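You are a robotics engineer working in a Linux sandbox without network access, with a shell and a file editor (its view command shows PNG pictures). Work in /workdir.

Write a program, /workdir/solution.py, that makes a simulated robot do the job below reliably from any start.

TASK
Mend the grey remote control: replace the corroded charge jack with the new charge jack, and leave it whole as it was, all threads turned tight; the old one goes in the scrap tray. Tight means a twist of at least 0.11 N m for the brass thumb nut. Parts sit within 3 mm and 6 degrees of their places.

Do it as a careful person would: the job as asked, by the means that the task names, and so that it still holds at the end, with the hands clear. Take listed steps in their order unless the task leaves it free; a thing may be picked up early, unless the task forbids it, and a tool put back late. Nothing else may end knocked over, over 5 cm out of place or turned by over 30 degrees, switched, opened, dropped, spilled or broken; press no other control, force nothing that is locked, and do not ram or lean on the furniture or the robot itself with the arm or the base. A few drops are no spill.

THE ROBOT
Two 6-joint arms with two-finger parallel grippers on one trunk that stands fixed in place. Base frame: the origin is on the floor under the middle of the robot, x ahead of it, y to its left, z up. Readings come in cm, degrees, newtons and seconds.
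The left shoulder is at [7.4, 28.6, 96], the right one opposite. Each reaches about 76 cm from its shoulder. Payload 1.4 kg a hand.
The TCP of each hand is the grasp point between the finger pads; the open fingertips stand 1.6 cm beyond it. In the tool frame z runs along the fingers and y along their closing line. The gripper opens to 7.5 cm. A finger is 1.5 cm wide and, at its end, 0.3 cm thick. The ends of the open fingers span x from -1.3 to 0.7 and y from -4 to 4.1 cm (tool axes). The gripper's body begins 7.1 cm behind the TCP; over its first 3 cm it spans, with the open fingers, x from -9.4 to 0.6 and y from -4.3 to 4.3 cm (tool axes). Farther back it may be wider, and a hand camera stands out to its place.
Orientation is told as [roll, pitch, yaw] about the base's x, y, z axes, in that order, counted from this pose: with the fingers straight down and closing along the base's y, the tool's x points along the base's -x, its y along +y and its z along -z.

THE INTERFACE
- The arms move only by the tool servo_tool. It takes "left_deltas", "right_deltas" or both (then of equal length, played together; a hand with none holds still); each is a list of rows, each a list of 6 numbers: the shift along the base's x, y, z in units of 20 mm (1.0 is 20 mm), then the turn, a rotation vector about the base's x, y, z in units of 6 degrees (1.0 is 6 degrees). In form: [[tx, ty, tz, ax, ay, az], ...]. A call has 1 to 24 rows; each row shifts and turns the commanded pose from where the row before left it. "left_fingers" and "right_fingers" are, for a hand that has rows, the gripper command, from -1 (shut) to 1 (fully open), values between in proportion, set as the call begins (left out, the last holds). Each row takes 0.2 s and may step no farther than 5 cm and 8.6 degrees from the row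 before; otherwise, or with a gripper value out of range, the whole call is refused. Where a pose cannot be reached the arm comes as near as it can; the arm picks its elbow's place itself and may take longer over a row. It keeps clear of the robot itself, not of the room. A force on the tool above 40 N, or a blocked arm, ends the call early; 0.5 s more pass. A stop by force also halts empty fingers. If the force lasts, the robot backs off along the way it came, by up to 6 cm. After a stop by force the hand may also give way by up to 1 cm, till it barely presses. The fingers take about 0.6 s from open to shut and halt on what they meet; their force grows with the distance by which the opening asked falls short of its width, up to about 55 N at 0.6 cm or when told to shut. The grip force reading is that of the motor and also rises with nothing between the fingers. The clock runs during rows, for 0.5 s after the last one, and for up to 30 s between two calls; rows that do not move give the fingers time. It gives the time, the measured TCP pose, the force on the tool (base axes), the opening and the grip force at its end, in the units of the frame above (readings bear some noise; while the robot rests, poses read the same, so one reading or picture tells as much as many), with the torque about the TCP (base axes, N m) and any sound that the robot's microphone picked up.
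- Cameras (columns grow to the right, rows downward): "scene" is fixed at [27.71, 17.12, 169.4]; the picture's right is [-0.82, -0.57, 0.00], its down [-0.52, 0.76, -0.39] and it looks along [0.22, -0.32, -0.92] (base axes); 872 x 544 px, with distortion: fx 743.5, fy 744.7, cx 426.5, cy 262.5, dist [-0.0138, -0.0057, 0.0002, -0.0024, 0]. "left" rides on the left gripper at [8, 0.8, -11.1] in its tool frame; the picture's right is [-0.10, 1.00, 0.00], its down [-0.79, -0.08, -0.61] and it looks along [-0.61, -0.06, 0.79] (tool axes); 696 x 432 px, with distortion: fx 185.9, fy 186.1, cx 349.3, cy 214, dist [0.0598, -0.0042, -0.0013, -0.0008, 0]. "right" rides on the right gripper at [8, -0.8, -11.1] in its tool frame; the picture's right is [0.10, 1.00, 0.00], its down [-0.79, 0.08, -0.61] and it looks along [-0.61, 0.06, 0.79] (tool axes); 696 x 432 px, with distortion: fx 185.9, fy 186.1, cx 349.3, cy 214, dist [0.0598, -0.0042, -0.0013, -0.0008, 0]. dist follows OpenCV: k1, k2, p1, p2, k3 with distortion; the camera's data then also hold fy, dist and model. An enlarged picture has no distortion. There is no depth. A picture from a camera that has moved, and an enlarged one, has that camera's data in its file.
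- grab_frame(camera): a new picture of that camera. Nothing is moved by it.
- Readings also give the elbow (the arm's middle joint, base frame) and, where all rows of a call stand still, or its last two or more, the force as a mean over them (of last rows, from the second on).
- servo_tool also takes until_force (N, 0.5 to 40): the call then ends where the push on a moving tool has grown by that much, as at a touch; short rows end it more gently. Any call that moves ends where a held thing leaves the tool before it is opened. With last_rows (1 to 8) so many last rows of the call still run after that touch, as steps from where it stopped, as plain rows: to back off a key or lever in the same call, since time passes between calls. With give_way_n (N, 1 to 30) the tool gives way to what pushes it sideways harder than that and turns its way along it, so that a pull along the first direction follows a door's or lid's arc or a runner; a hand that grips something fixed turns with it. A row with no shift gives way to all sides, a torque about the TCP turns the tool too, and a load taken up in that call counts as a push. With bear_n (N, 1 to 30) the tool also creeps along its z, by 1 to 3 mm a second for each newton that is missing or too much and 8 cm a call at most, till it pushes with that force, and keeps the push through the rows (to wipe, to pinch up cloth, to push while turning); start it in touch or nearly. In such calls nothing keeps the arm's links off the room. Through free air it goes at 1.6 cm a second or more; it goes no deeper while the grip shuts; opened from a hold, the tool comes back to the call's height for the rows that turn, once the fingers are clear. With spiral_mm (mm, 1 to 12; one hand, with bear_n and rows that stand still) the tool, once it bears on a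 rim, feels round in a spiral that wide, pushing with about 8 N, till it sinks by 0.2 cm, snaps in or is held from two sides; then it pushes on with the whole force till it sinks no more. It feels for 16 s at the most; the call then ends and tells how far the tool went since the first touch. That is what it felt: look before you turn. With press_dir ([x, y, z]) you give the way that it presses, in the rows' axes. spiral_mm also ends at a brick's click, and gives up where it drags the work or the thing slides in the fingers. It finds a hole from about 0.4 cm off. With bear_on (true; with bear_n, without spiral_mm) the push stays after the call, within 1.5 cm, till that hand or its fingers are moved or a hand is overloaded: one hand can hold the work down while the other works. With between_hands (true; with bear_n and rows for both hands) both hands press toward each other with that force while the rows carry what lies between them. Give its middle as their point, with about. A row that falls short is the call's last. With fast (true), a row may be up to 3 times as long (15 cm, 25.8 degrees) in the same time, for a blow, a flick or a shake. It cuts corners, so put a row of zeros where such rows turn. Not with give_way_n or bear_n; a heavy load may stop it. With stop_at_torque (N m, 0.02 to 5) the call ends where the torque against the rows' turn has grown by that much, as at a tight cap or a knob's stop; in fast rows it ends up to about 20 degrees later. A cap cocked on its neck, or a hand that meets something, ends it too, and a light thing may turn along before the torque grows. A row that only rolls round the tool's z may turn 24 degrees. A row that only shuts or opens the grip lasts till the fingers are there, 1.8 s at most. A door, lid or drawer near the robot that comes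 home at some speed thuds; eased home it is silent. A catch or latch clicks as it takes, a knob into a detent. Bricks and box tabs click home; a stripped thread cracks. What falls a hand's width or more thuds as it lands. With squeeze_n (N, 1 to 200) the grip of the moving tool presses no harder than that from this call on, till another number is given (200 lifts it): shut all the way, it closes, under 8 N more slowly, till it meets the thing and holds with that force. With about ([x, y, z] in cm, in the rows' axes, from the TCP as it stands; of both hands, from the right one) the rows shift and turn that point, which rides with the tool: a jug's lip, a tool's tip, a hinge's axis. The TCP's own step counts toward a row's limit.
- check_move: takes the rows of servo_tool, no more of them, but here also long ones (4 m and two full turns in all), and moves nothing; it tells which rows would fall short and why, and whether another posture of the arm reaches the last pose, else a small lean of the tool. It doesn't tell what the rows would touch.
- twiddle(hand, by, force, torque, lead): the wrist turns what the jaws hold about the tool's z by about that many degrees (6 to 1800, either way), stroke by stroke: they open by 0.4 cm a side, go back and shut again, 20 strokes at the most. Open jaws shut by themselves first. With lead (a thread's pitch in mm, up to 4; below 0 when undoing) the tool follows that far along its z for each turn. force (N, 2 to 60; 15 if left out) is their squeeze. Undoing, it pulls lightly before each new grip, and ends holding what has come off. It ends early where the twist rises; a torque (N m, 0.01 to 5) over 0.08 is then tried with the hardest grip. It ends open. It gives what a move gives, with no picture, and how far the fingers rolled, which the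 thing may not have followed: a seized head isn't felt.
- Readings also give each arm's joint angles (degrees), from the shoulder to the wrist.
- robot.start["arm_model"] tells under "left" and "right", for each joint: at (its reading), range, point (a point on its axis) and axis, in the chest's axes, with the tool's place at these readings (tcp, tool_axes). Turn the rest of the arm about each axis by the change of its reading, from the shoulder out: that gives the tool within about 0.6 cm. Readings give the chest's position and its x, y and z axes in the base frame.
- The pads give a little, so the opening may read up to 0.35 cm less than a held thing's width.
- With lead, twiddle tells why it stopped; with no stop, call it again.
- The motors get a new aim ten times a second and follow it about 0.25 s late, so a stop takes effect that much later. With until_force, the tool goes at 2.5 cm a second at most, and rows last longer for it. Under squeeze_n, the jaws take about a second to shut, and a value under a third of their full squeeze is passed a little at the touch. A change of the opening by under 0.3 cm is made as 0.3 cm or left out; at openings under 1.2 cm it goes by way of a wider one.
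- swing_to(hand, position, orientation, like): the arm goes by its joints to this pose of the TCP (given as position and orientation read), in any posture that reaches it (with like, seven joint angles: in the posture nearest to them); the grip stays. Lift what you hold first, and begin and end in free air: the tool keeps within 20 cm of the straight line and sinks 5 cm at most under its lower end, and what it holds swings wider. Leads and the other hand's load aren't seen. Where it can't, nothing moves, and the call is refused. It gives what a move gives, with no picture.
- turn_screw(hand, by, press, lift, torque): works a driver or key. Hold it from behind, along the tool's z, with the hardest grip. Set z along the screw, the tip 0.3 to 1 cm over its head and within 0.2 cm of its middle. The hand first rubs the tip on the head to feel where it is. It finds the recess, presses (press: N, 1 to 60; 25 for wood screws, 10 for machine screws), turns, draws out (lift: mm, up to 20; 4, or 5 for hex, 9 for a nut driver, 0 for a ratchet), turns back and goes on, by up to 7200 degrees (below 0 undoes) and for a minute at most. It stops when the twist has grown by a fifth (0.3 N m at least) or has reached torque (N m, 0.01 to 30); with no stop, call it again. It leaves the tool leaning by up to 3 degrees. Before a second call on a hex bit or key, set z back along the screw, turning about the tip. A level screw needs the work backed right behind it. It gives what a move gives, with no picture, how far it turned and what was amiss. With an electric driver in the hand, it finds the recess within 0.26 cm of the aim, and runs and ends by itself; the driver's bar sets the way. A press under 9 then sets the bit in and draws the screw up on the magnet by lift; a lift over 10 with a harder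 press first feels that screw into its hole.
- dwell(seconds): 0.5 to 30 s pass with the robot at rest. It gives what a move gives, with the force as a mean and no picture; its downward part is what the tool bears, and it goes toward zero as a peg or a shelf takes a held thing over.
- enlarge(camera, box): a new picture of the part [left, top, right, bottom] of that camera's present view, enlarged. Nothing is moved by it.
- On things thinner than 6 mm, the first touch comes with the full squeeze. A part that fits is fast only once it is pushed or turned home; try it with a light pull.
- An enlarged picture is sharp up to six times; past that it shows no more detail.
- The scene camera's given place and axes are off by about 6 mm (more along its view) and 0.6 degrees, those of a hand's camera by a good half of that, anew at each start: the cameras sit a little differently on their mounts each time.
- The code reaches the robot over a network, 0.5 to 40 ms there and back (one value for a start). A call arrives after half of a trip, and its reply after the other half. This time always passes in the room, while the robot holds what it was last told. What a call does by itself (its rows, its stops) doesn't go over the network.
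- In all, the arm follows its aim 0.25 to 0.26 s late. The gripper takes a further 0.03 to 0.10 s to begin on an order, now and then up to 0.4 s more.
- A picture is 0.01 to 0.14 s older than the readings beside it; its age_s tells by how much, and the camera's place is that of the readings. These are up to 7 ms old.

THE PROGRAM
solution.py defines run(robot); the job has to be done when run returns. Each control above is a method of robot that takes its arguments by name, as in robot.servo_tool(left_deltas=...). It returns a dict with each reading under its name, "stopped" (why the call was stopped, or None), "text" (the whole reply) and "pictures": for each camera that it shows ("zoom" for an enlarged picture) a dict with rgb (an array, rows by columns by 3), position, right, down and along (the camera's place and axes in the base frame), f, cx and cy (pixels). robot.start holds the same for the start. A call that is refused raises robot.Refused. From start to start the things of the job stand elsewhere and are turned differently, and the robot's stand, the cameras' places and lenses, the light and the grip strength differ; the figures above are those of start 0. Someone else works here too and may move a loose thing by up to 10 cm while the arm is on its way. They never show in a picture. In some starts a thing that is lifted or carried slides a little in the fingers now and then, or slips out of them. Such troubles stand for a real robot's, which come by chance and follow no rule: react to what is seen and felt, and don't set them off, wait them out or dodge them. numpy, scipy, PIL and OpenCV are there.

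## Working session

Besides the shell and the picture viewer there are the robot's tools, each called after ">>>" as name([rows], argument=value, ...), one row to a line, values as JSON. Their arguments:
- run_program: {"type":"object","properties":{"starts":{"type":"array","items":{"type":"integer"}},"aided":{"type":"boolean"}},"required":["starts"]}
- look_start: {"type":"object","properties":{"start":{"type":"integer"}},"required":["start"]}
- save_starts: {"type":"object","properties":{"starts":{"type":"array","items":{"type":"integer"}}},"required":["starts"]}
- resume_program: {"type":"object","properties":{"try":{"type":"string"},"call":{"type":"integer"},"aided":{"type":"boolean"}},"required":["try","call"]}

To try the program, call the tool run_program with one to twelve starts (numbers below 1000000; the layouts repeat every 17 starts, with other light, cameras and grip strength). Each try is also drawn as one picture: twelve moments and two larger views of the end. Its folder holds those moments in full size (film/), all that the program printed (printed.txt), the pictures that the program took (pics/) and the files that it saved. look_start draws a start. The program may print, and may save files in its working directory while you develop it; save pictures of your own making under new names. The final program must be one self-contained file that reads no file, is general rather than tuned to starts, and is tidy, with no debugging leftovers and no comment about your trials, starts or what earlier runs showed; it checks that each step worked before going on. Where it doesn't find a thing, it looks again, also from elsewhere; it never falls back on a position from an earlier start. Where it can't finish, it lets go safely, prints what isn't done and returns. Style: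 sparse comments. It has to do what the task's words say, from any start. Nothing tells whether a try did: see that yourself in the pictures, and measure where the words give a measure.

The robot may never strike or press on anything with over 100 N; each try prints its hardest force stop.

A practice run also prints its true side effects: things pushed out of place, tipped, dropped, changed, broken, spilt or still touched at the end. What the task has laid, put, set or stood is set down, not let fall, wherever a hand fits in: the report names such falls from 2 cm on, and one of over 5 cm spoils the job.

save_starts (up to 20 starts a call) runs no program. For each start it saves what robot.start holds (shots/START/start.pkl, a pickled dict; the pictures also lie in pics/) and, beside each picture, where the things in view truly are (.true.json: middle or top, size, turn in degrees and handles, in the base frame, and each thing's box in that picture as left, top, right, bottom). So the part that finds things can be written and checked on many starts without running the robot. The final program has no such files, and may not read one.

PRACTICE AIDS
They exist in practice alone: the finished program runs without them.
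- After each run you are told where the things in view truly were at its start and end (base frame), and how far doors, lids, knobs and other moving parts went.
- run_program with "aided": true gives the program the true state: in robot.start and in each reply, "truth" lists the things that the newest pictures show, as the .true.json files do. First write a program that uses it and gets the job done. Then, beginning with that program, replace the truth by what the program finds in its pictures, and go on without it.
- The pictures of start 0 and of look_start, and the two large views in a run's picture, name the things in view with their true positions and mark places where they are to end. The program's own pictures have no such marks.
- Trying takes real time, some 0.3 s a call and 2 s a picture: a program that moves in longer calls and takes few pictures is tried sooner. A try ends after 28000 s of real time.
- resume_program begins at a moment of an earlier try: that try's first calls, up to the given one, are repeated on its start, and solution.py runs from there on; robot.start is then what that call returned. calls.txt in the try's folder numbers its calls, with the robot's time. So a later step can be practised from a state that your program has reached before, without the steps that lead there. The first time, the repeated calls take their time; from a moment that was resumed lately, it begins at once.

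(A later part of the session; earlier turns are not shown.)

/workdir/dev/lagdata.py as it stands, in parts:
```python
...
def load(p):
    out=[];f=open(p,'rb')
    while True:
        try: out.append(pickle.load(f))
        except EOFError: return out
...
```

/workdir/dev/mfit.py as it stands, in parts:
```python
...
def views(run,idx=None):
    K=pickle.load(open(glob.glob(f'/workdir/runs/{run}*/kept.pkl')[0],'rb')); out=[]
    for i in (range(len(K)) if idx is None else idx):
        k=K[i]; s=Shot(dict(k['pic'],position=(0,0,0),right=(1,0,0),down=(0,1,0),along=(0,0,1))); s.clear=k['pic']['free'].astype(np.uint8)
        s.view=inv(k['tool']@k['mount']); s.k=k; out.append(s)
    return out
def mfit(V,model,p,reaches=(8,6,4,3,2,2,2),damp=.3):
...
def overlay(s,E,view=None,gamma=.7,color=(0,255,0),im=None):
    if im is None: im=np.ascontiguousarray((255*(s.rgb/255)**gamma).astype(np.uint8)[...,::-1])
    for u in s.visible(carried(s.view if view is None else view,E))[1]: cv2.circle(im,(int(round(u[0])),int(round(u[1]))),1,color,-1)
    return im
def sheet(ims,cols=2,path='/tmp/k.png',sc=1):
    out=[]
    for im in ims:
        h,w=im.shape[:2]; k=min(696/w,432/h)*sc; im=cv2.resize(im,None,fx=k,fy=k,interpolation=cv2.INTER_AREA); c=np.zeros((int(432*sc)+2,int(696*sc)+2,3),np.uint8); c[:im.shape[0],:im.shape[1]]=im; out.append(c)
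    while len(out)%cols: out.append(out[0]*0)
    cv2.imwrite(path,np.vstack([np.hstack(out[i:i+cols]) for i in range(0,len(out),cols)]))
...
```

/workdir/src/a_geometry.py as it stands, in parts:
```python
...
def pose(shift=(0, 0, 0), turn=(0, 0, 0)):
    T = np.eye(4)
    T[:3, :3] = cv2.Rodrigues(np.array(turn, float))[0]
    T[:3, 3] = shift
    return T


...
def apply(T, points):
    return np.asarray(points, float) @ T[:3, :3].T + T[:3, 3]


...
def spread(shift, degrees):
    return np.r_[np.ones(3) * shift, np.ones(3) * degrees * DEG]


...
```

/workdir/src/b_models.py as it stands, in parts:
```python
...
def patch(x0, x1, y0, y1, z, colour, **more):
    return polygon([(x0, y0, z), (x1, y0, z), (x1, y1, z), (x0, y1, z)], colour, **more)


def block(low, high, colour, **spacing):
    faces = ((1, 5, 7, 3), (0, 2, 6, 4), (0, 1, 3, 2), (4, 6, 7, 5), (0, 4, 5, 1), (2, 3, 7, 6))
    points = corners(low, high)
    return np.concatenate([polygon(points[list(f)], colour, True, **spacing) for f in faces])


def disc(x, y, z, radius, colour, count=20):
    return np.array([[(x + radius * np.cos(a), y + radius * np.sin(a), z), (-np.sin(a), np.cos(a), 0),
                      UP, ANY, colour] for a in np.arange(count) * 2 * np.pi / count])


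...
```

```bash
cd /workdir && cat dev/lib.py dev/devtools.py; echo ------; cat solution.py; echo ------; cat runs/013_start2/solution.py; echo -----; cat runs/023_start2/solution.py
```

```text
import glob
for _f in sorted(glob.glob('/workdir/src/*.py'))+['/workdir/dev/devtools.py']:
    exec(compile(open(_f).read(),_f,'exec'))
# development-only helpers, exec'd after the src files
import pickle, time
np.set_printoptions(precision=2, suppress=True, linewidth=220)
class Counted:
    def __init__(s,robot,n=0): s.r=robot; s.n=n; s.start=robot.start; s.Refused=robot.Refused; s.truth={}; s.see(robot.start)
    def see(s,r):
        for t in r.get('truth') or []:
            if 'centre' in t: s.truth[t['name']]=t
    def __getattr__(s,k):
        f=getattr(s.r,k)
        def g(**kw):
            s.n+=1; r=f(**kw); s.see(r); return r
        return g
def LOG(arm,tag,*a):
    out=[]
    if tag=='DATA':
        T,J=arm.chain.forward(arm.q)
        pickle.dump(dict(n=getattr(arm.robot,'n',0),h=arm.name,a=a,q=arm.q,T=T,J=J,w=arm.width,sq=arm.squeeze,F=arm.force,M=arm.torque),DATAF); DATAF.flush(); return
    for i,v in enumerate(a):
        if isinstance(v,Shot): continue
        if i==0 and isinstance(v,np.ndarray) and v.shape==(6,): v=v/spread(1,1)
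        if isinstance(v,np.ndarray) and v.shape==(4,4): v=np.r_[v[:3,3],Rotation.from_matrix(v[:3,:3]).as_euler('xyz',degrees=True)]
        out.append('['+' '.join('%.2f'%x for x in v.ravel())+']' if isinstance(v,np.ndarray) else '%.2f'%v if isinstance(v,float) else str(v))
    print(getattr(arm.robot,'n',''),arm.name[0],tag,*out,file=LOGF,flush=True)
LOGF=open('log.txt','a'); DATAF=open('data.pkl','ab')
def save_state(robot,*arms,**extra):
    d=dict(arms={a.name:{k:(v.__dict__ if k in('chain','wide') else v) for k,v in a.__dict__.items() if k not in('robot','reply','load')} for a in arms},extra=extra)
    pickle.dump(d,open(f'state{robot.n}.pkl','wb')); print('state',robot.n)
def load_state(robot,path):
    d=pickle.load(open(path,'rb')); out=[]
    for n,s in d['arms'].items():
        a=Arm.__new__(Arm); a.__dict__.update(s); a.robot=robot; a.load=None
        for k,c in (('chain',Chain),('wide',Shot)): o=c.__new__(c); o.__dict__.update(s[k]); setattr(a,k,o)
        out.append(a)
    r=robot.dwell(seconds=0.5)
    for a in out: a.note(r)
    return (*out,d['extra'])
KEPT=[]
def keep(arm,shot,tag=''):
    KEPT.append(dict(n=arm.robot.n,tag=tag,h=arm.name,pic=dict(rgb=shot.rgb.astype(np.uint8),f=shot.f,cx=shot.centre[0],cy=shot.centre[1],free=shot.clear>0),tool=arm.tool,mount=arm.mount,w=arm.width))
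    pickle.dump(KEPT,open('kept.pkl','wb'))
def snap(arm,pts,tag=''): keep(arm,arm.zoom(apply(inv(arm.tool),pts)),tag)
def brief(r): return ' | '.join(l for l in r['text'].split('\n') if not any(k in l for k in ('elbow','chest','joint angles','position','orientation')))
------
import sys; sys.path.insert(0,'/workdir/dev')
from lib import *
def T(robot,n):
    t=robot.truth[n]; return t['centre'],t['yaw'],t['tilt']
def drive(a,points,point=(0,0,2)):
    q=a.q if not hasattr(a,'qa') or a.qa is None else a.qa; f0=getattr(a,'f',np.zeros(3)); C=[]
    for G,f,n in points:
        f=np.array(f,float); q1=a.posture(G,q); way=np.clip((q1-q)/(.15*DEG),-1,1)
        Tt,J=a.true(q1); J[:3]+=np.cross(J[3:].T,Tt[:3,:3]@point).T
        a.way=np.where(abs(way)==1,way,getattr(a,'way',0)*np.r_[0,1,1,0,0,0])
        for s in np.linspace(0,1,n+1)[1:]: C.append(q+(q1-q)*s+a.lead(a.way)+J[:3].T@(f0+(f-f0)*s)/a.STIFFNESS)
        q,f0=q1,f
    a.send(C+C[-1:]); a.qa,a.f=q,f0
    LOG(a,'drive',a.tool@a.held,f0,a.force,a.width,a.reply.get('heard'))
def run(robot):
    robot=Counted(robot,360)
    L,R,X=load_state(robot,'/workdir/runs/023_start2/state360.pkl')
    B='corroded charge jack'; S=pose((0,12.25,3.3)); L.held=inv(X['T0'])@S
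    for ex,ey in ((0,0),(.2,-.1),(-.15,.1),(0.1,0)):
        at=lambda x,y,z,r:S@pose((x+ex,y+ey,z),(0,r*DEG,0))@inv(L.held)
        L.qa=None; L.f=np.zeros(3); L.way=0
        L.go(at(0,-.1,1.2,0),.3); L.go(at(.3,-.25,1,-7),.3); L.align(at(.3,-.25,1,-7),spread(np.array([.1,.1,.2]),1.5))
        LOG(L,'start',L.tool@L.held)
        drive(L,[(at(.3,.1,.9,-7),(0,1,0),3),(at(.3,.1,.15,-7),(0,1,0),4)])
        for f in (1,2,3):
            drive(L,[(at(0,.1,.1-f*.1,-7),(-f,1,0),3)])
        drive(L,[(at(0,0,-.3,0),(-1,.5,-1),6)])
        L.fix(); print(T(robot,B),T(robot,'grey remote control')); LOG(L,'in',L.tool@L.held)
        if ex!=.1: drive(L,[(L.tool,(0,0,0),3)])
    G=L.tool; L.qa=None; L.way=0
    for g in range(4,24,2):
        drive(L,[(G,(0,0,-g),2)])
        if L.reply.get('heard'): break
    drive(L,[(G,(0,0,0),5)]); L.fix(); print(T(robot,B),T(robot,'grey remote control')); LOG(L,'in',L.tool@L.held)
    drive(L,[(raised(G,.6),(0,0,0),5)]); L.fix(); print(T(robot,B),T(robot,'grey remote control')); LOG(L,'in',L.tool@L.held)
    r=robot.servo_tool(right_deltas=[[2,0,0,0,0,0]]*20); print(r['text'],r.keys())
------
import sys; sys.path.insert(0,'/workdir/dev')
from lib import *
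def arc(R,a,b,z0,z1,**o):
    n=int(abs(b-a)/7)+1; q=R.q; path=[]
    for i in range(1,n+1):
        q=R.posture(hand_at(0,0,z0+(z1-z0)*i/n,a+(b-a)*i/n),q); path.append(q)
    R.follow(path,False,**o)
def run(robot):
    robot=Counted(robot,138)
    L,R,_=load_state(robot,'/workdir/runs/012_start2/state138.pkl')
    a,b=-30,150; z=8.0
    for i in range(14):
        R.grip(0,squeeze_n=30)
        LOG(R,'held',R.tool@FINGERS_DOWN,R.force,R.torque)
        arc(R,a,b,z,z+.04); z+=.04
        R.fix(); z0=R.tool[2,3]
        LOG(R,'turned',R.tool@FINGERS_DOWN,R.force,R.torque,R.width)
        print(i,robot.truth['brass thumb nut'])
        R.go(hand_at(0,0,z+.5,b),.2); R.fix()
        LOG(R,'pulled',R.tool@FINGERS_DOWN,R.force,R.torque,R.width)
        print(i,R.tool[2,3]-z0,robot.truth['brass thumb nut']['centre'],robot.truth['grey remote control'])
        if R.tool[2,3]-z0>.3: break
        R.go(hand_at(0,0,z,b),.2)
        R.grip(3.4)
        R.go(hand_at(0,0,z+1,b))
        arc(R,b,a,z+1,z+1)
        R.go(hand_at(0,0,z,a),.5); R.fix()
        R.settle(hand_at(0,0,z,a),spread(np.array([.1,.1,.15]),1.5))
        save_state(robot,L,R)
    R.go(hand_at(0,0,z+2,b),.5);R.fix(); snap(R,corners((-2,-2,7),(2,2,11)))
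    print(i,R.tool[2,3]-z0,robot.truth['brass thumb nut'],robot.truth['grey remote control'])
    save_state(robot,L,R)
-----
import sys; sys.path.insert(0,'/workdir/dev')
from lib import *
def T(robot,n):
    t=robot.truth[n]; return t['centre'],t['yaw'],t['tilt']
def push(a,q,f0,f1,n=5,point=(0,0,1.4)):
    Tt,J=a.true(q); J[:3]+=np.cross(J[3:].T,Tt[:3,:3]@point).T
    c=[q+a.lead(0)+J[:3].T@(f0+(f1-f0)*s)/a.STIFFNESS for s in np.linspace(0,1,n+1)[1:]]
    a.send(c+c[-1:]*3)
    LOG(a,'push',a.tool@FINGERS_DOWN,f1,np.array(a.reply.get(a.name+'_mean force',a.force)),a.torque,a.width,a.reply.get('heard'))
def run(robot):
    robot=Counted(robot,313)
    L,R,_=load_state(robot,'/workdir/runs/018_start2/state313.pkl')
    B='corroded charge jack'; sl=spread(np.array([.06,.06,.15]),1.5)
    P=pose((0.4,1.6,6.3),(27*DEG,0,0))@hand_at(0,0,0,0,-11)
    R.go(hand_at(0,-8,12,0,-11),opening=0); R.go(raised(P,2.8)); R.align(raised(P,2.8),spread(.2,2)); R.go(P,.4)
    d=np.array([0,np.sin(20*DEG),-np.cos(20*DEG)]); qr=R.q
    push(R,qr,d*0,d*24,8,(.55,0,1.55))
    q=L.q; z=L.tool[2,3]; u=np.array([0,0,1.]); T0=L.tool
    for g in range(4,30,1):
        push(L,q,u*(g-1),u*g,1)
        if L.reply.get('heard'): break
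    L.go(pose((0,-.2,1.2))@T0,.3)
    push(R,qr,d*24,d*0,8,(.55,0,1.55)); R.go(raised(P,3)); R.go(hand_at(0,-10,12,0,-11),opening=7.5)
    L.go(pose((0,-.3,5))@T0,.5); L.go(hand_at(0,28,12,-90)); snap(L,apply(L.tool,corners((-2,-2,0),(2,2,3))),'held')
    J=corners((-1.5,11,3),(1.5,13.5,5))
    for p in ((0,14,8.5,90,-10),(1,12,9,140,-10),(0,12,9,50,-10)):
        R.go(hand_at(*p)); R.fix(); snap(R,J,'seat')
    R.go(hand_at(5,-15,14,90))
    L.go(pose((0,-.4,5))@T0); L.align(pose((0,-.4,3.5))@T0,sl*2); L.go(pose((0,-.3,.9))@T0,.4); L.align(pose((0,-.1,.8))@T0,sl); snap(L,J,'hover'); print(T(robot,B))
    save_state(robot,L,R,T0=T0)
    L.go(T0,.15); L.fix(); snap(L,J,'down'); print(T(robot,B),L.reply.get('heard')); q=L.q
    for g in range(2,22,2):
        push(L,q,-u*(g-2),-u*g,1)
        if L.reply.get('heard'): break
    L.fix(); LOG(L,'end',gap(L.tool,T0)); print(T(robot,B))
```

```bash
cd /workdir && ls runs dev shots/2 shots/2/pics; cat runs/012_start2/solution.py; echo ------; cat dev/mfit.py; echo -----; cat dev/showkept.py; cat mont.py
```

```text
dev:
__pycache__
an1.py
an2.py
base.py
collect1.py
collect2.py
devtools.py
eba.py
fing.py
fing2.py
fit1.py
fit2.py
kcal.py
lagdata.py
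lib.py
mfit.py
mount2.pkl
ortho.py
plot.py
sfm.pkl
sfm.py
showkept.py
views0.pkl
views1.pkl
views2.pkl

runs:
002_start4
003_start2
004_start2
005_start2
006_start2
007_start7
008_start2
008_start3
009_start2
010_start2
011_start2
012_start2
013_start2
014_start2
015_start2
016_start2
017_start2
018_start2
019_start2
020_start2
021_start2
022_start2
023_start2
024_start2

shots/2:
pics
start.pkl

shots/2/pics:
000_left.json
000_left.png
000_left.true.json
000_right.json
000_right.png
000_right.true.json
000_scene.json
000_scene.png
000_scene.true.json
import sys; sys.path.insert(0,'/workdir/dev')
from lib import *
def arc(R,a,b,z0,z1,**o):
    n=int(abs(b-a)/7)+1; q=R.q; path=[]
    for i in range(1,n+1):
        q=R.posture(hand_at(0,0,z0+(z1-z0)*i/n,a+(b-a)*i/n),q); path.append(q)
    R.follow(path,False,**o)
def run(robot):
    robot=Counted(robot,17)
    L,R,_=load_state(robot,'/workdir/runs/011_start2/state17.pkl')
    print([y for y in range(-120,200,10) if R.posture(hand_at(0,0,7.7,y),R.q+np.r_[0,0,0,0,0,(90-y)*DEG]) is not None])
    a,b=90,150; z=7.7
    for i in range(9):
        R.grip(0,squeeze_n=30); R.grip(0)
        LOG(R,'held',R.tool@FINGERS_DOWN,R.force,R.torque)
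        arc(R,a,b,z,z+(b-a)/3600)
        LOG(R,'turned',R.tool@FINGERS_DOWN,R.force,R.torque,R.width)
        R.fix(); print(i,robot.truth['brass thumb nut'],robot.truth['grey remote control']['centre'])
        R.grip(3.4)
        snap(R,corners((-2,-2,7),(2,2,9)))
        R.go(hand_at(0,0,z+1,b))
        a=-30
        arc(R,b,a,z+1,z+1)
        LOG(R,'back',R.tool@FINGERS_DOWN,R.force,R.torque)
        z=robot.truth['brass thumb nut']['centre'][2]-75.2-.3
        R.go(hand_at(0,0,z,a),.5); R.fix()
        R.settle(hand_at(0,0,z,a),spread(np.array([.1,.1,.15]),1.5))
        save_state(robot,L,R)
------
# offline: fit model parameters to kept views
import glob,pickle,sys
for _f in sorted(glob.glob('/workdir/src/[abc]_*.py')): exec(compile(open(_f).read(),_f,'exec'))
np.set_printoptions(precision=3,suppress=True,linewidth=200)
def views(run,idx=None):
    K=pickle.load(open(glob.glob(f'/workdir/runs/{run}*/kept.pkl')[0],'rb')); out=[]
    for i in (range(len(K)) if idx is None else idx):
        k=K[i]; s=Shot(dict(k['pic'],position=(0,0,0),right=(1,0,0),down=(0,1,0),along=(0,0,1))); s.clear=k['pic']['free'].astype(np.uint8)
        s.view=inv(k['tool']@k['mount']); s.k=k; out.append(s)
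    return out
def mfit(V,model,p,reaches=(8,6,4,3,2,2,2),damp=.3):
    p=dict(p); ks=list(p)
    for reach in reaches:
        E=model(**p); dE=[]
        for k in ks:
            e=model(**dict(p,**{k:p[k]+1e-6})); dE.append((e[:,0]-E[:,0])/1e-6 if len(e)==len(E) else E[:,0]*0)
        dE=np.array(dE); H=np.eye(len(ks))/damp**2; g=0; n=0; t=0
        for s in V:
            seen=carried(s.view,E); keep,uv,nr=s.visible(seen)
            if keep.sum()<2: continue
            off,ok=s.offsets(uv,nr,seen[keep,4],reach); P=seen[keep,0]
            pull=(np.c_[nr,-(nr*P[:,:2]).sum(1)/P[:,2]]*s.f/P[:,2:])@s.view[:3,:3]
            J=np.einsum('nc,mnc->nm',pull,dE[:,keep]); w=ok/(1+(off/max(.8,reach/3))**2)**2
            H=H+J.T@(J*w[:,None]); g=g+J.T@(w*off); n+=(ok&(abs(off)<1.5)).sum(); t+=len(ok)
        for k,d in zip(ks,np.linalg.solve(H,g)): p[k]+=d
    print({k:round(float(v),3) for k,v in p.items()},n,t); return p
def overlay(s,E,view=None,gamma=.7,color=(0,255,0),im=None):
    if im is None: im=np.ascontiguousarray((255*(s.rgb/255)**gamma).astype(np.uint8)[...,::-1])
    for u in s.visible(carried(s.view if view is None else view,E))[1]: cv2.circle(im,(int(round(u[0])),int(round(u[1]))),1,color,-1)
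    return im
def sheet(ims,cols=2,path='/tmp/k.png',sc=1):
    out=[]
    for im in ims:
        h,w=im.shape[:2]; k=min(696/w,432/h)*sc; im=cv2.resize(im,None,fx=k,fy=k,interpolation=cv2.INTER_AREA); c=np.zeros((int(432*sc)+2,int(696*sc)+2,3),np.uint8); c[:im.shape[0],:im.shape[1]]=im; out.append(c)
    while len(out)%cols: out.append(out[0]*0)
    cv2.imwrite(path,np.vstack([np.hstack(out[i:i+cols]) for i in range(0,len(out),cols)]))
def onplane(s,u,v,axis,val):
    C=inv(s.view); d=C[:3,:3]@np.r_[(np.array([u,v])-s.centre)/s.f,1]; return C[:3,3]+d*(val-C[axis,3])/d[axis]
-----
import sys,pickle,cv2,numpy as np
K=pickle.load(open(sys.argv[1]+'/kept.pkl','rb'))
idx=eval(sys.argv[2]) if len(sys.argv)>2 else range(len(K))
cols=int(sys.argv[3]) if len(sys.argv)>3 else 2
sc=float(sys.argv[4]) if len(sys.argv)>4 else 1
ims=[]
for i in idx:
    k=K[i]; im=k['pic']['rgb'][...,::-1].copy(); h,w=im.shape[:2]; s=min(696/w,432/h)*sc
    im=cv2.resize(im,None,fx=s,fy=s,interpolation=cv2.INTER_AREA); c=np.zeros((int(432*sc)+2,int(696*sc)+2,3),np.uint8); c[:im.shape[0],:im.shape[1]]=im
    cv2.putText(c,f"{i} n{k['n']} {k['tag']}",(4,16),0,.55,(0,255,0),1); ims.append(c)
while len(ims)%cols: ims.append(ims[0]*0)
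cv2.imwrite('/tmp/k.png',np.vstack([np.hstack(ims[i:i+cols]) for i in range(0,len(ims),cols)])); print(len(K))
import sys
from PIL import Image, ImageDraw
def mont(out, files, cols=2, scale=1.0):
    ims=[Image.open(f).convert('RGB') for f in files]
    ims=[i.resize((int(i.width*scale),int(i.height*scale)),Image.LANCZOS) for i in ims]
    w=max(i.width for i in ims); h=max(i.height for i in ims)
    W=Image.new('RGB',(w*cols,h*((len(ims)+cols-1)//cols)))
    d=ImageDraw.Draw(W)
    for k,i in enumerate(ims):
        W.paste(i,((k%cols)*w,(k//cols)*h))
        d.text(((k%cols)*w+3,(k//cols)*h+3),'/'.join(files[k].replace('/pics','').split('/')[-2:]),fill=(0,255,0))
    W.save(out)
if __name__=='__main__':
    mont(sys.argv[1],sys.argv[4:],int(sys.argv[2]),float(sys.argv[3]))
```

View /workdir/start0/pics/000_scene.png

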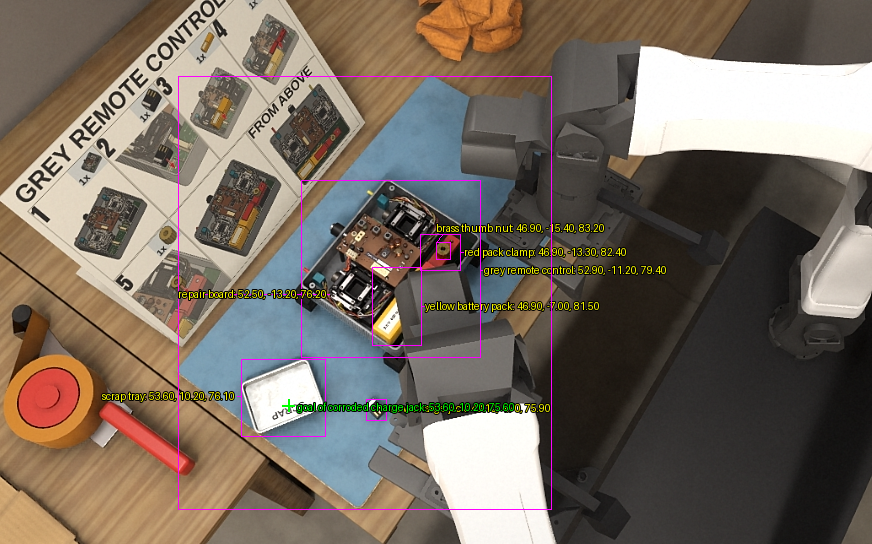

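```bash
cd /workdir && for r in 012 013 014 016 017 018 023; do python -c "
import pickle,glob
K=pickle.load(open(glob.glob('runs/${r}_*/kept.pkl')[0],'rb'))
print('$r',[(i,k['n'],k['h'][0],k['tag']) for i,k in enumerate(K)])"; done; python dev/showkept.py runs/016_start2 "range(6)" 3 0.8; cat shots/2/pics/000_scene.true.json | head -c 2500
```

```text
012 [(0, 23, 'r', ''), (1, 38, 'r', ''), (2, 52, 'r', ''), (3, 66, 'r', ''), (4, 80, 'r', ''), (5, 95, 'r', ''), (6, 108, 'r', ''), (7, 120, 'r', ''), (8, 132, 'r', '')]
013 [(0, 188, 'r', '')]
014 [(0, 197, 'r', 'nut'), (1, 201, 'r', 'clamp'), (2, 208, 'r', 'clamp held'), (3, 217, 'r', 'clamp up'), (4, 226, 'r', 'clamp down'), (5, 230, 'r', 'stud'), (6, 233, 'r', 'batt')]
016 [(0, 194, 'r', 'nut'), (1, 198, 'r', 'clamp'), (2, 208, 'r', 'clamp held'), (3, 215, 'r', 'clamp up'), (4, 220, 'r', 'clamp down'), (5, 224, 'r', 'stud'), (6, 227, 'r', 'batt'), (7, 237, 'r', 'batt held'), (8, 244, 'r', 'batt up')]
017 [(0, 245, 'r', 'batt up'), (1, 252, 'r', 'batt down'), (2, 256, 'r', 'bay'), (3, 257, 'r', 'jack'), (4, 260, 'r', 'bay'), (5, 261, 'r', 'jack'), (6, 264, 'r', 'bay'), (7, 265, 'r', 'jack'), (8, 273, 'l', 'bay'), (9, 274, 'l', 'jack'), (10, 277, 'l', 'bay'), (11, 278, 'l', 'jack'), (12, 281, 'l', 'bay'), (13, 282, 'l', 'jack'), (14, 285, 'l', 'bay'), (15, 286, 'l', 'jack'), (16, 289, 'l', 'bay'), (17, 290, 'l', 'jack')]
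018 [(0, 310, 'l', 'open'), (1, 313, 'l', 'held'), (2, 316, 'l', 'up'), (3, 319, 'l', 'up'), (4, 323, 'l', 'up')]
023 [(0, 335, 'l', 'held'), (1, 338, 'r', 'seat'), (2, 341, 'r', 'seat'), (3, 344, 'r', 'seat'), (4, 360, 'l', 'hover'), (5, 363, 'l', 'down')]
9
{"time_s": 0.0, "things": [{"name": "yellow battery pack", "centre": [36.9, 3.0, 81.5], "size": [10.0, 2.8, 2.8], "yaw": -90.0, "tilt": 0, "foot_top_z": [80.1, 82.9], "box": [297, 269, 368, 302]}, {"name": "red pack clamp", "centre": [36.9, -3.3, 82.4], "size": [9.8, 1.8, 1.8], "yaw": -90.0, "tilt": 0, "foot_top_z": [81.5, 83.3], "box": [340, 265, 407, 289]}, {"name": "new charge jack", "centre": [31.3, -0.1, 75.9], "size": [2.2, 1.5, 1.4], "yaw": 54.0, "tilt": 0, "foot_top_z": [75.2, 76.6], "box": [355, 316, 372, 330]}, {"name": "brass thumb nut", "centre": [36.9, -5.4, 83.2], "size": [1.8, 1.8, 1.4], "yaw": -90.0, "tilt": 0, "foot_top_z": [82.5, 83.9], "box": [381, 267, 394, 280]}, {"name": "scrap tray", "top": [47.0, 18.3, 75.6], "size": [8.0, 6.0], "yaw": -90.0}, {"name": "grey remote control", "centre": [42.9, -1.2, 79.4], "size": [19.0, 17.4, 7.8], "yaw": -90.0, "tilt": 0, "foot_top_z": [75.5, 83.3], "box": [285, 186, 425, 312]}, {"name": "scrap tray", "centre": [47.0, 18.3, 76.1], "size": [9.0, 7.0, 1.8], "yaw": -90.0, "tilt": 0, "foot_top_z": [75.2, 77.0], "box": [227, 222, 259, 235]}, {"name": "repair board", "centre": [42.5, -3.2, 76.2], "size": [57.6, 30.0, 4.5], "yaw": -90.0, "tilt": 0, "foot_top_z": [74.0, 78.5], "box": [203, 135, 564, 378]}, {"name": "orange t-shirt", "centre": [60.8, -47.6, 77.7], "corners": [[50.0, -46.0, 74.2], [62.2, -56.9, 75.4], [71.2, -48.0, 75.2], [58.3, -36.6, 74.3]], "top_z": 84.8, "own_corners": [[62.8, -53.1, 74.3], [59.1, -47.7, 74.1], [62.5, -38.3, 74.1], [65.7, -45.5, 74.1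]], "lies_open": 0.17, "neck": [62.5, -43.7, 79.3], "box": [545, 28, 659, 163]}, {"name": "blue lead", "centre": [57.6, -64.5, 74.3], "corners": [[51.2, -62.5, 74.2], [51.4, -67.0, 74.2], [65.8, -67.5, 74.6], [65.8, -61.5, 74.6]], "top_z": 74.6, "box": [675, 56, 730, 142]}]}
```

View /tmp/k.png

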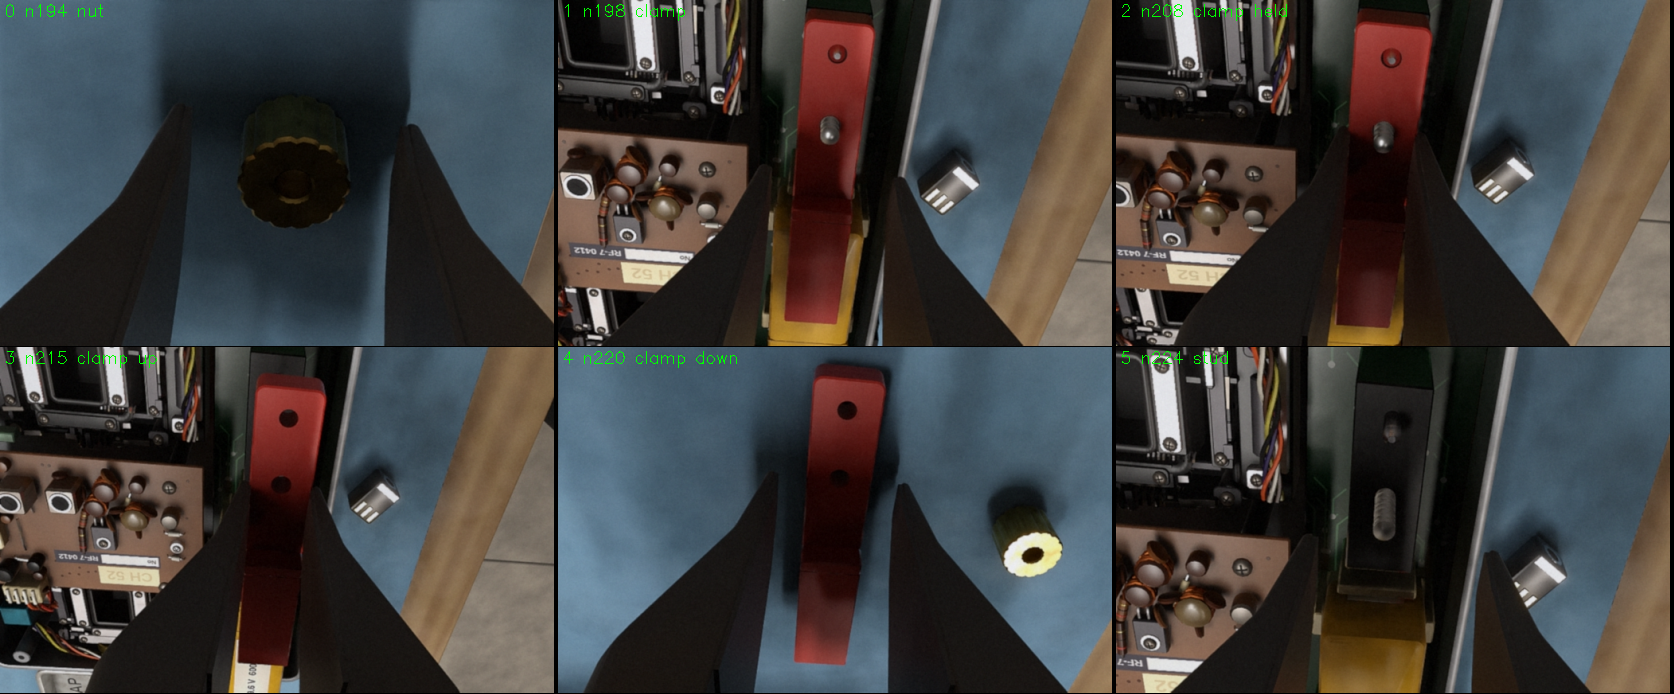

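```bash
cd /workdir && python - <<'E'
import sys; sys.path.insert(0,'dev')
from mfit import *
V=views('012',[0,4])+views('013')+views('016',[6,7,8])+views('017',[1,3,9])+views('018',[0])+views('023',[0,4])
sheet([overlay(s,REMOTE_EDGES[:1]) for s in V],3,sc=.8)
E
```

```text
(no output)
```

View /tmp/k.png

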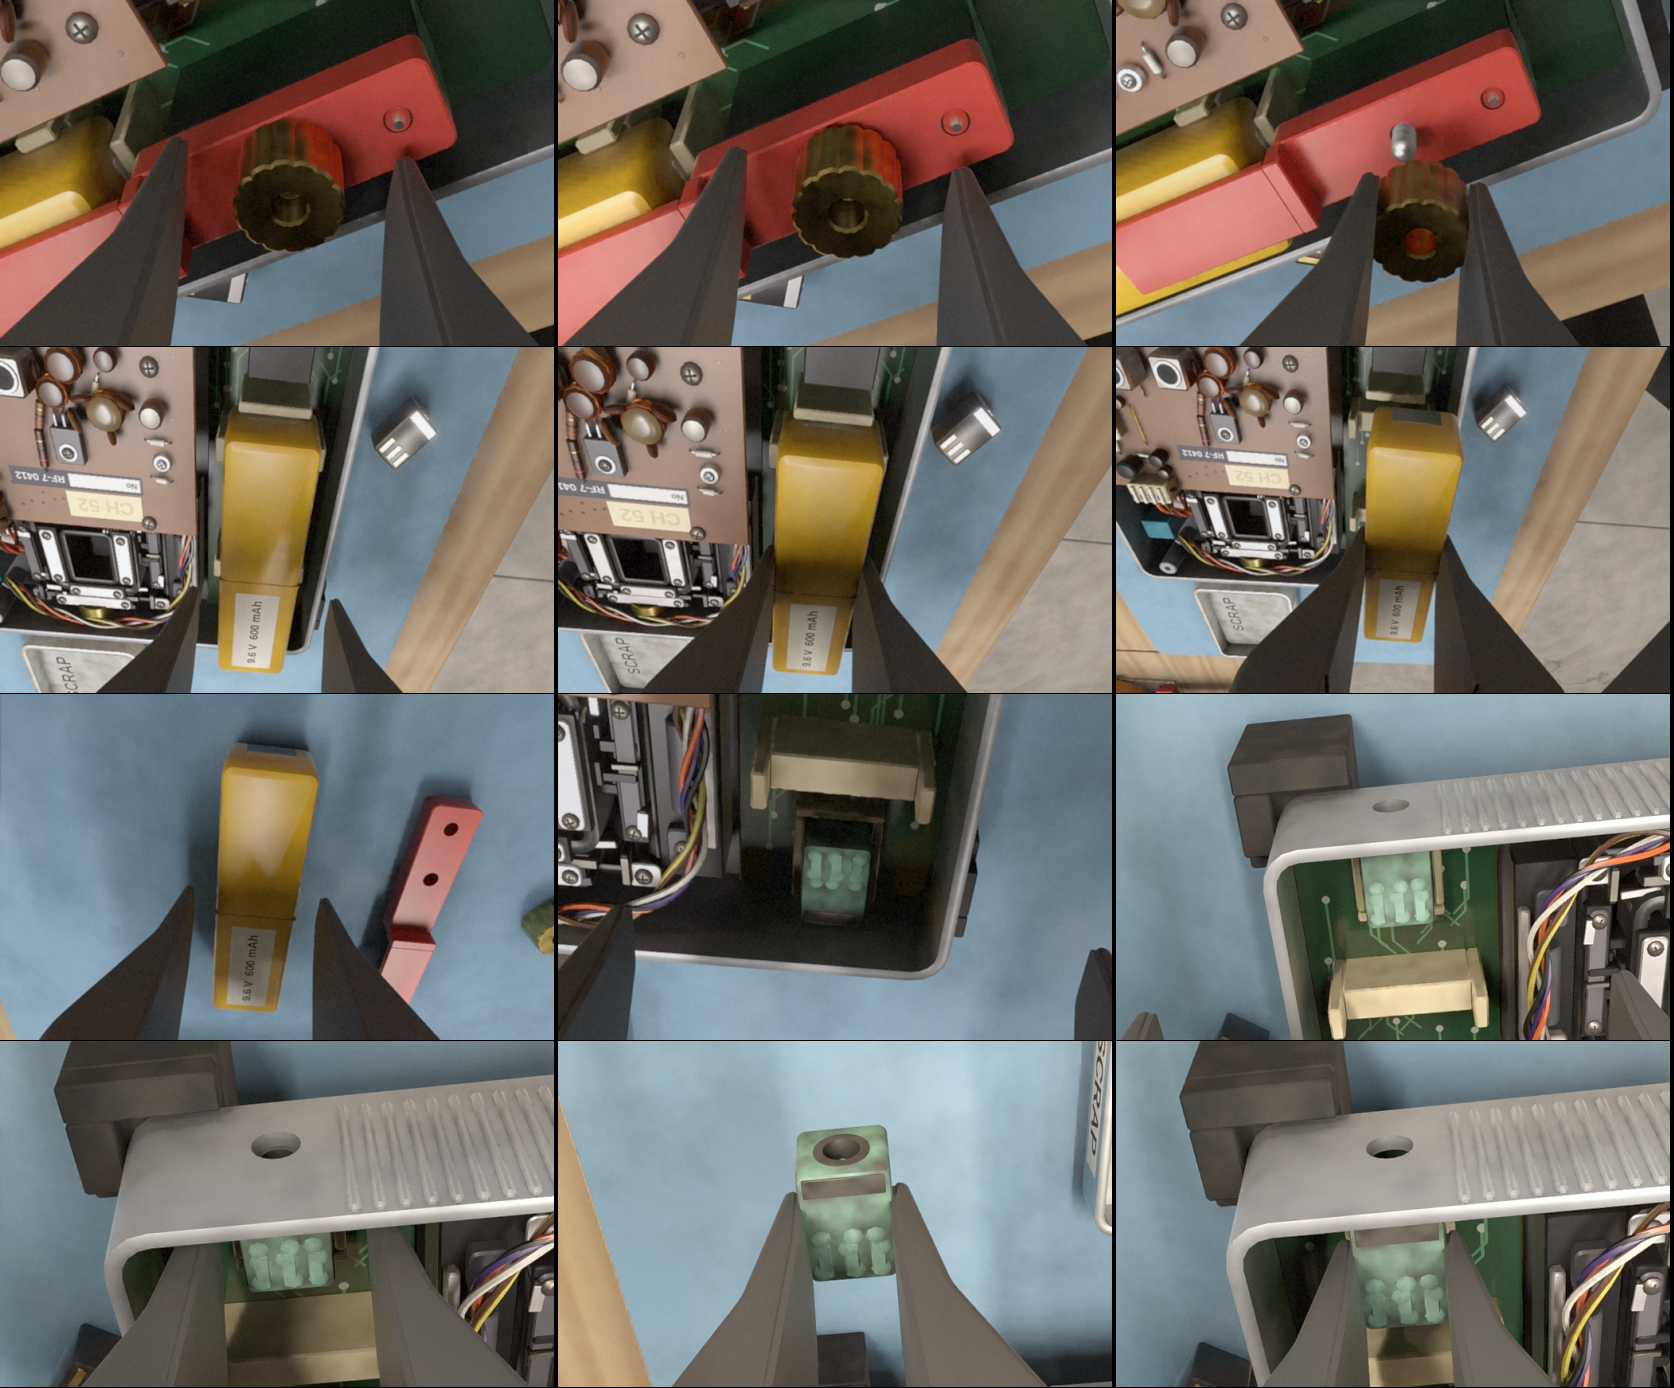

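```bash
cd /workdir && python - <<'E'
import sys,os; sys.path.insert(0,'dev'); os.chdir('/tmp')
sys.path.insert(0,'/workdir/dev')
from lib import *
class Rb: pass
r=Rb(); r.start=pickle.load(open('/workdir/shots/2/start.pkl','rb'))
print(r.start.keys())
for n in ('left','right'):
    a=Arm(r,n); c=a.chain; H=inv(c.home)
    print(n); print(np.c_[apply(H,c.points), c.axes@H[:3,:3].T]); print(c.points); print(c.low/DEG,c.high/DEG); print(a.mount)
print(r.start['pictures']['left'].keys())
for s in range(17):
    st=pickle.load(open(f'/workdir/shots/{s}/start.pkl','rb')); p=st['pictures']['scene']; print(s,np.round(p['position']),np.round(p['along'],2),round(p['f']),st['chest position'],np.round(st['chest axes'][0],3))
E
cat /workdir/runs/013_start2/log.txt | sed -n 1,30p
```

```text
dict_keys(['stopped', 'text', 'clock', 'left_position', 'left_orientation', 'left_ft_force', 'left_wrist_torque', 'left_grip_width', 'left_grip_force', 'left_joint angles', 'left_elbow', 'right_position', 'right_orientation', 'right_ft_force', 'right_wrist_torque', 'right_grip_width', 'right_grip_force', 'right_joint angles', 'right_elbow', 'chest position', 'chest axes', 'pictures', 'arm_model'])
left
[[ 25.28  16.     7.81   0.02  -0.01   1.  ]
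 [ 23.43  15.06   3.75  -0.49   0.87   0.02]
 [ 17.51  12.31 -21.82  -0.49   0.87   0.02]
 [ -4.47   0.13 -24.03  -0.49   0.87   0.02]
 [ -7.85  -1.92 -16.63  -0.87  -0.49  -0.  ]
 [ -4.4    0.   -13.11  -0.    -0.    -1.  ]]
[[  6.01  30.01  91.9 ]
 [  7.75  29.03  95.99]
 [ 13.03  26.05 121.68]
 [ 34.89  13.74 124.33]
 [ 38.44  11.73 117.  ]
 [ 35.09  13.7  113.41]]
[-144.  -84.   30.  -84.    6. -114.] [169. 114. 171.  84. 174. 114.]
[[ -0.1   -0.79  -0.61   8.12]
 [  1.    -0.08  -0.06   0.71]
 [ -0.    -0.61   0.79 -11.19]
 [  0.     0.     0.     1.  ]]
right
[[ 21.04  14.65   8.23   0.02  -0.01  -1.  ]
 [ 19.38  13.65   4.11  -0.48   0.87  -0.02]
 [ 17.67  12.09 -22.19  -0.48   0.87  -0.02]
 [ -4.33  -0.13 -24.03  -0.48   0.87  -0.02]
 [ -7.85  -1.91 -16.63   0.87   0.48   0.  ]
 [ -4.4    0.   -13.11  -0.    -0.     1.  ]]
[[  6.01 -29.99  91.9 ]
 [  7.75 -30.98  95.99]
 [ 10.05 -32.31 122.26]
 [ 31.9  -44.84 123.71]
 [ 35.22 -46.75 116.25]
 [ 31.71 -44.82 112.79]]
[-144.  -84.   30.  -84.    6. -114.] [169. 114. 171.  84. 174. 114.]
[[  0.1   -0.79  -0.61   7.99]
 [  1.     0.08   0.06  -0.8 ]
 [ -0.    -0.61   0.79 -11.19]
 [  0.     0.     0.     1.  ]]
dict_keys(['position', 'right', 'down', 'along', 'f', 'cx', 'cy', 'fy', 'dist', 'model', 'age_s', 'rgb'])
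0 [ 28.  17. 169.] [ 0.22 -0.32 -0.92] 744 [-0.02, 0.0, 96.01] [1. 0. 0.]
1 [  6. -69. 138.] [ 0.29  0.78 -0.55] 744 [-0.02, 0.0, 96.0] [1. 0. 0.]
2 [ 19.  -7. 177.] [ 0.19 -0.04 -0.98] 649 [0.01, 0.01, 95.99] [1. 0. 0.]
3 [ 26.  71. 136.] [ 0.25 -0.8  -0.54] 712 [0.01, -0.02, 96.03] [1. 0. 0.]
4 [ 36. -64. 155.] [ 0.17  0.67 -0.73] 744 [-0.01, -0.02, 96.0] [1. 0. 0.]
5 [ 36. -56. 160.] [ 0.21  0.6  -0.77] 744 [0.01, -0.01, 96.0] [1. 0. 0.]
6 [ -1.  58. 139.] [ 0.37 -0.71 -0.6 ] 744 [0.02, 0.01, 95.99] [1. 0. 0.]
7 [ 17.  63. 106.] [ 0.31 -0.93 -0.17] 744 [0.0, -0.02, 96.01] [1. 0. 0.]
8 [ 26. -12. 174.] [ 0.24 -0.   -0.97] 640 [0.0, -0.01, 96.0] [1. 0. 0.]
9 [ 25.  15. 176.] [ 0.24 -0.11 -0.97] 668 [0.0, -0.01, 96.01] [1. 0. 0.]
10 [ 17.  -5. 172.] [ 0.34 -0.14 -0.93] 702 [-0.01, -0.0, 95.98] [1. 0. 0.]
11 [ 10.  63. 115.] [ 0.38 -0.88 -0.28] 744 [-0.0, 0.01, 95.99] [1. 0. 0.]
12 [ -8.  62. 116.] [ 0.57 -0.76 -0.3 ] 738 [-0.01, -0.01, 95.99] [1. 0. 0.]
13 [  3.  63. 119.] [ 0.41 -0.85 -0.34] 744 [-0.01, -0.0, 95.99] [1. 0. 0.]
14 [ 27.   6. 177.] [ 0.12 -0.1  -0.99] 644 [0.0, 0.0, 96.02] [1. 0. 0.]
15 [ 27.   6. 172.] [ 0.17 -0.21 -0.96] 710 [-0.01, -0.0, 96.01] [1. 0. 0.]
16 [ 25. -26. 175.] [ 0.3   0.3  -0.91] 744 [0.01, 0.01, 96.02] [1. 0. 0.]
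139 r grip 1.63 26.90
139 r held [0.05 -0.02 9.50 0.10 0.05 -29.77] [0.50 0.30 0.60] [0.01 0.02 -0.03]
142 r fix [-0.05 -0.01 -0.09 -0.00 -0.11 -0.24] 0.82 278
142 r turned [-0.05 0.01 9.53 -0.26 0.23 149.38] [-1.00 -1.40 -0.40] [0.04 -0.03 0.00] 1.63
143 r go [0.05 0.09 0.58 -0.05 -0.02 -0.09]
144 r fix [0.05 0.09 -0.04 -0.11 -0.09 0.09] 0.84 281
144 r pulled [-0.05 0.01 9.53 -0.14 0.05 150.19] [-1.10 -0.80 -3.00] [-0.13 -0.07 -0.05] 1.63
145 r go [-0.00 0.00 0.14 -0.10 0.11 -0.09]
146 r grip 3.40 0.00
147 r go [0.11 0.09 0.19 0.19 -0.18 -0.10]
150 r go [-0.01 0.02 0.20 -0.05 -0.12 0.02]
151 r fix [0.05 -0.06 0.11 0.24 0.19 0.08] 0.84 302
152 r grip 1.59 27.50
152 r held [0.10 -0.02 9.56 0.32 -0.17 -29.95] [1.10 2.30 -0.90] [-0.05 0.02 -0.01]
155 r fix [0.08 -0.02 -0.11 -0.01 -0.10 -0.03] 0.84 282
155 r turned [-0.09 0.03 9.58 -0.21 -0.06 149.33] [1.30 0.90 0.50] [0.06 -0.05 -0.03] 1.59
156 r go [0.14 0.05 0.61 0.02 -0.18 0.06]
157 r fix [-0.00 0.10 0.01 -0.19 -0.05 0.04] 0.84 283
157 r pulled [-0.09 0.03 9.58 -0.08 -0.09 149.98] [-0.50 -0.60 -2.50] [0.02 0.00 -0.04] 1.59
158 r go [0.06 -0.07 0.11 -0.02 -0.09 -0.18]
159 r grip 3.40 0.00
160 r go [0.04 -0.04 -0.13 0.06 -0.14 -0.09]
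163 r go [0.11 0.13 0.21 0.20 -0.11 -0.27]
164 r fix [-0.04 -0.07 0.11 0.14 0.13 0.08] 0.83 299
165 r nudge [-0.15 -0.12 0.10 -0.22 0.64 -0.33] [0.00 0.00 0.00 -0.22 0.00 0.24] [0.01 0.02 -0.09 -0.60 0.00 0.02]
166 r nudge [-0.01 0.01 0.12 0.06 0.35 -0.14] [0.00 0.00 0.00 0.49 0.07 0.31] [-0.02 -0.03 0.10 0.33 0.08 0.17]
167 r grip 1.63 27.50
167 r held [-0.03 0.04 9.56 0.02 -0.33 -29.76] [-0.50 -0.70 0.80] [0.04 0.00 -0.05]
170 r fix [0.04 -0.02 -0.10 0.10 -0.14 -0.20] 0.84 283
170 r turned [-0.02 0.00 9.60 0.19 0.00 149.17] [1.30 0.40 1.70] [0.12 -0.07 -0.04] 1.63
```

```bash
cd /workdir && cat > /tmp/m1.py <<'E'
import sys; sys.path.insert(0,'/workdir/dev')
from mfit import *
def clamp(w=.9,y0=-2.8,y1=7,zt=1.75,r0=.3,r1=.25,yh=-2,h=1.0,b=0):
    base=block((-w,y0,b),(w,2.75,h),RED,margin=.3); tongue=block((-w,2.35,1.4),(w,y1,zt),RED,margin=.2)
    return np.concatenate([base[base[:,0,1]<1.8],tongue[tongue[:,0,1]>3],disc(0,yh,1,r1,(-1,0,0),12),disc(0,0,1,r0,(-1,0,0),12)])
def batt(w=1.33,l=4.9,h=2.7,b=.1,lx=.8,l0=.5,l1=4.5):
    return np.concatenate([block((-w,-l,b),(w,l,h),YELLOW,step=.3,margin=.5),patch(-lx,lx,l0,l1,2.81,WHITE,step=.2)])
ims=[]
V=views('016',[1,2,3,4])+views('014',[1,2,3,4])+views('017',[1])
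S=pose((0,0,6.3))
for i,s in enumerate(V):
    if i in(2,6): P=s.k['tool']@inv(V[i-1].k['tool'])@S
    elif i in(3,7): P=s.k['tool']@inv(V[i-2].k['tool'])@S; P[2,3]=0
    elif i==8: P=V[3].P
    else: P=S
    D,sh,n=s.fit(s.view@P,clamp(),spread(.5,3),radius=.1*s.f); s.P=P@D
    print(i,gap(P,s.P)/spread(1,1),sh,n,s.P[:3,3], (inv(s.k['tool'])@s.P)[:3,3]); s.view=s.view@s.P; ims.append(overlay(s,clamp()))
mfit([V[i] for i in (0,1,2,3,4,5,8)],clamp,dict(w=.9,y0=-2.8,y1=7,zt=1.75,r0=.3,r1=.25,yh=-2,h=1.0,b=0.))
V=views('016',[6,7,8])+views('017',[0,1])
S=pose((0,8.3,4.9))
for i,s in enumerate(V):
    P=S if i<2 else s.k['tool']@inv(V[1].k['tool'])@S
    if i==4: P[2,3]=0
    D,sh,n=s.fit(s.view@P,batt(),spread(.5,3),radius=.1*s.f); s.P=P@D
    print(i,gap(P,s.P)/spread(1,1),sh,n,s.P[:3,3], (inv(s.k['tool'])@s.P)[:3,3]); s.view=s.view@s.P; ims.append(overlay(s,batt()))
mfit(V,batt,dict(w=1.33,l=4.9,h=2.7,b=.1,lx=.8,l0=.5,l1=4.5))
sheet([ims[i] for i in (0,2,3,9,11,13)],3,sc=.8)
E
python /tmp/m1.py
```

```text
0 [-0.017  0.034 -0.072 -0.208 -0.153 -0.081] 0.9337748344370861 141 [-0.017  0.034  6.228] [ 0.665 -0.12   4.914]
1 [-0.01   0.021 -0.034 -0.36   0.547 -0.062] 0.83 83 [-0.01   0.021  6.266] [0.784 0.005 2.158]
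2 [-0.023  0.013 -0.011 -0.657  1.107  0.167] 0.91 91 [-0.327 -0.286  9.071] [0.792 0.018 2.135]
3 [ 0.     0.058 -0.252 -0.137 -0.191 -0.017] 0.9337748344370861 141 [  1.66  -18.92   -0.252] [ 0.747 -0.006  2.191]
4 [-0.009  0.016 -0.057 -0.328  0.006 -0.148] 0.9139072847682119 138 [-0.009  0.016  6.243] [ 0.593 -0.018  5.056]
5 [ 0.054  0.039 -0.062 -0.197 -0.286 -0.35 ] 0.7916666666666666 76 [0.054 0.039 6.238] [ 0.775 -0.006  1.785]
6 [ 0.025  0.005 -0.007 -0.689  0.982 -0.169] 0.9368421052631579 89 [-0.43  -0.385  9.579] [0.808 0.023 1.73 ]
7 [ 0.084  0.101 -0.276  1.1   -1.627 -0.812] 0.8940397350993378 135 [  1.573 -17.006  -0.276] [ 0.711 -0.039  1.909]
8 [-0.246 -0.005 -0.232 -0.109 -1.14   0.257] 0.940677966101695 111 [  1.414 -18.925  -0.485] [0.919 6.631 4.104]
{'w': 0.901, 'y0': -2.8, 'y1': 7.008, 'zt': 1.743, 'r0': 0.295, 'r1': 0.251, 'yh': -2.003, 'h': 0.999, 'b': 0.01} 809 867
0 [ 0.01  -0.264  0.297 -0.793  0.048  0.115] 0.7734375 99 [0.01  8.036 5.197] [ 0.29  -0.159  6.228]
1 [ 0.02  -0.18   0.196 -0.771  0.175  0.224] 0.7706422018348624 84 [0.02  8.12  5.096] [ 0.086 -0.021  3.026]
2 [ 0.01  -0.199  0.202 -0.454  0.287  0.047] 0.7706422018348624 84 [-0.676  7.43   7.735] [ 0.112 -0.005  3.022]
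3 [ 0.011 -0.21   0.203 -0.47   0.231  0.145] 0.7454545454545455 82 [-0.101  7.891  9.015] [ 0.116 -0.012  3.016]
4 [-0.003  0.075 -0.032  5.397  0.739  0.216] 0.609375 78 [  8.035 -17.848  -0.032] [-0.131  0.003  3.68 ]
{'w': 1.341, 'l': 4.86, 'h': 2.738, 'b': 0.003, 'lx': 0.793, 'l0': 0.496, 'l1': 4.491} 513 570
```

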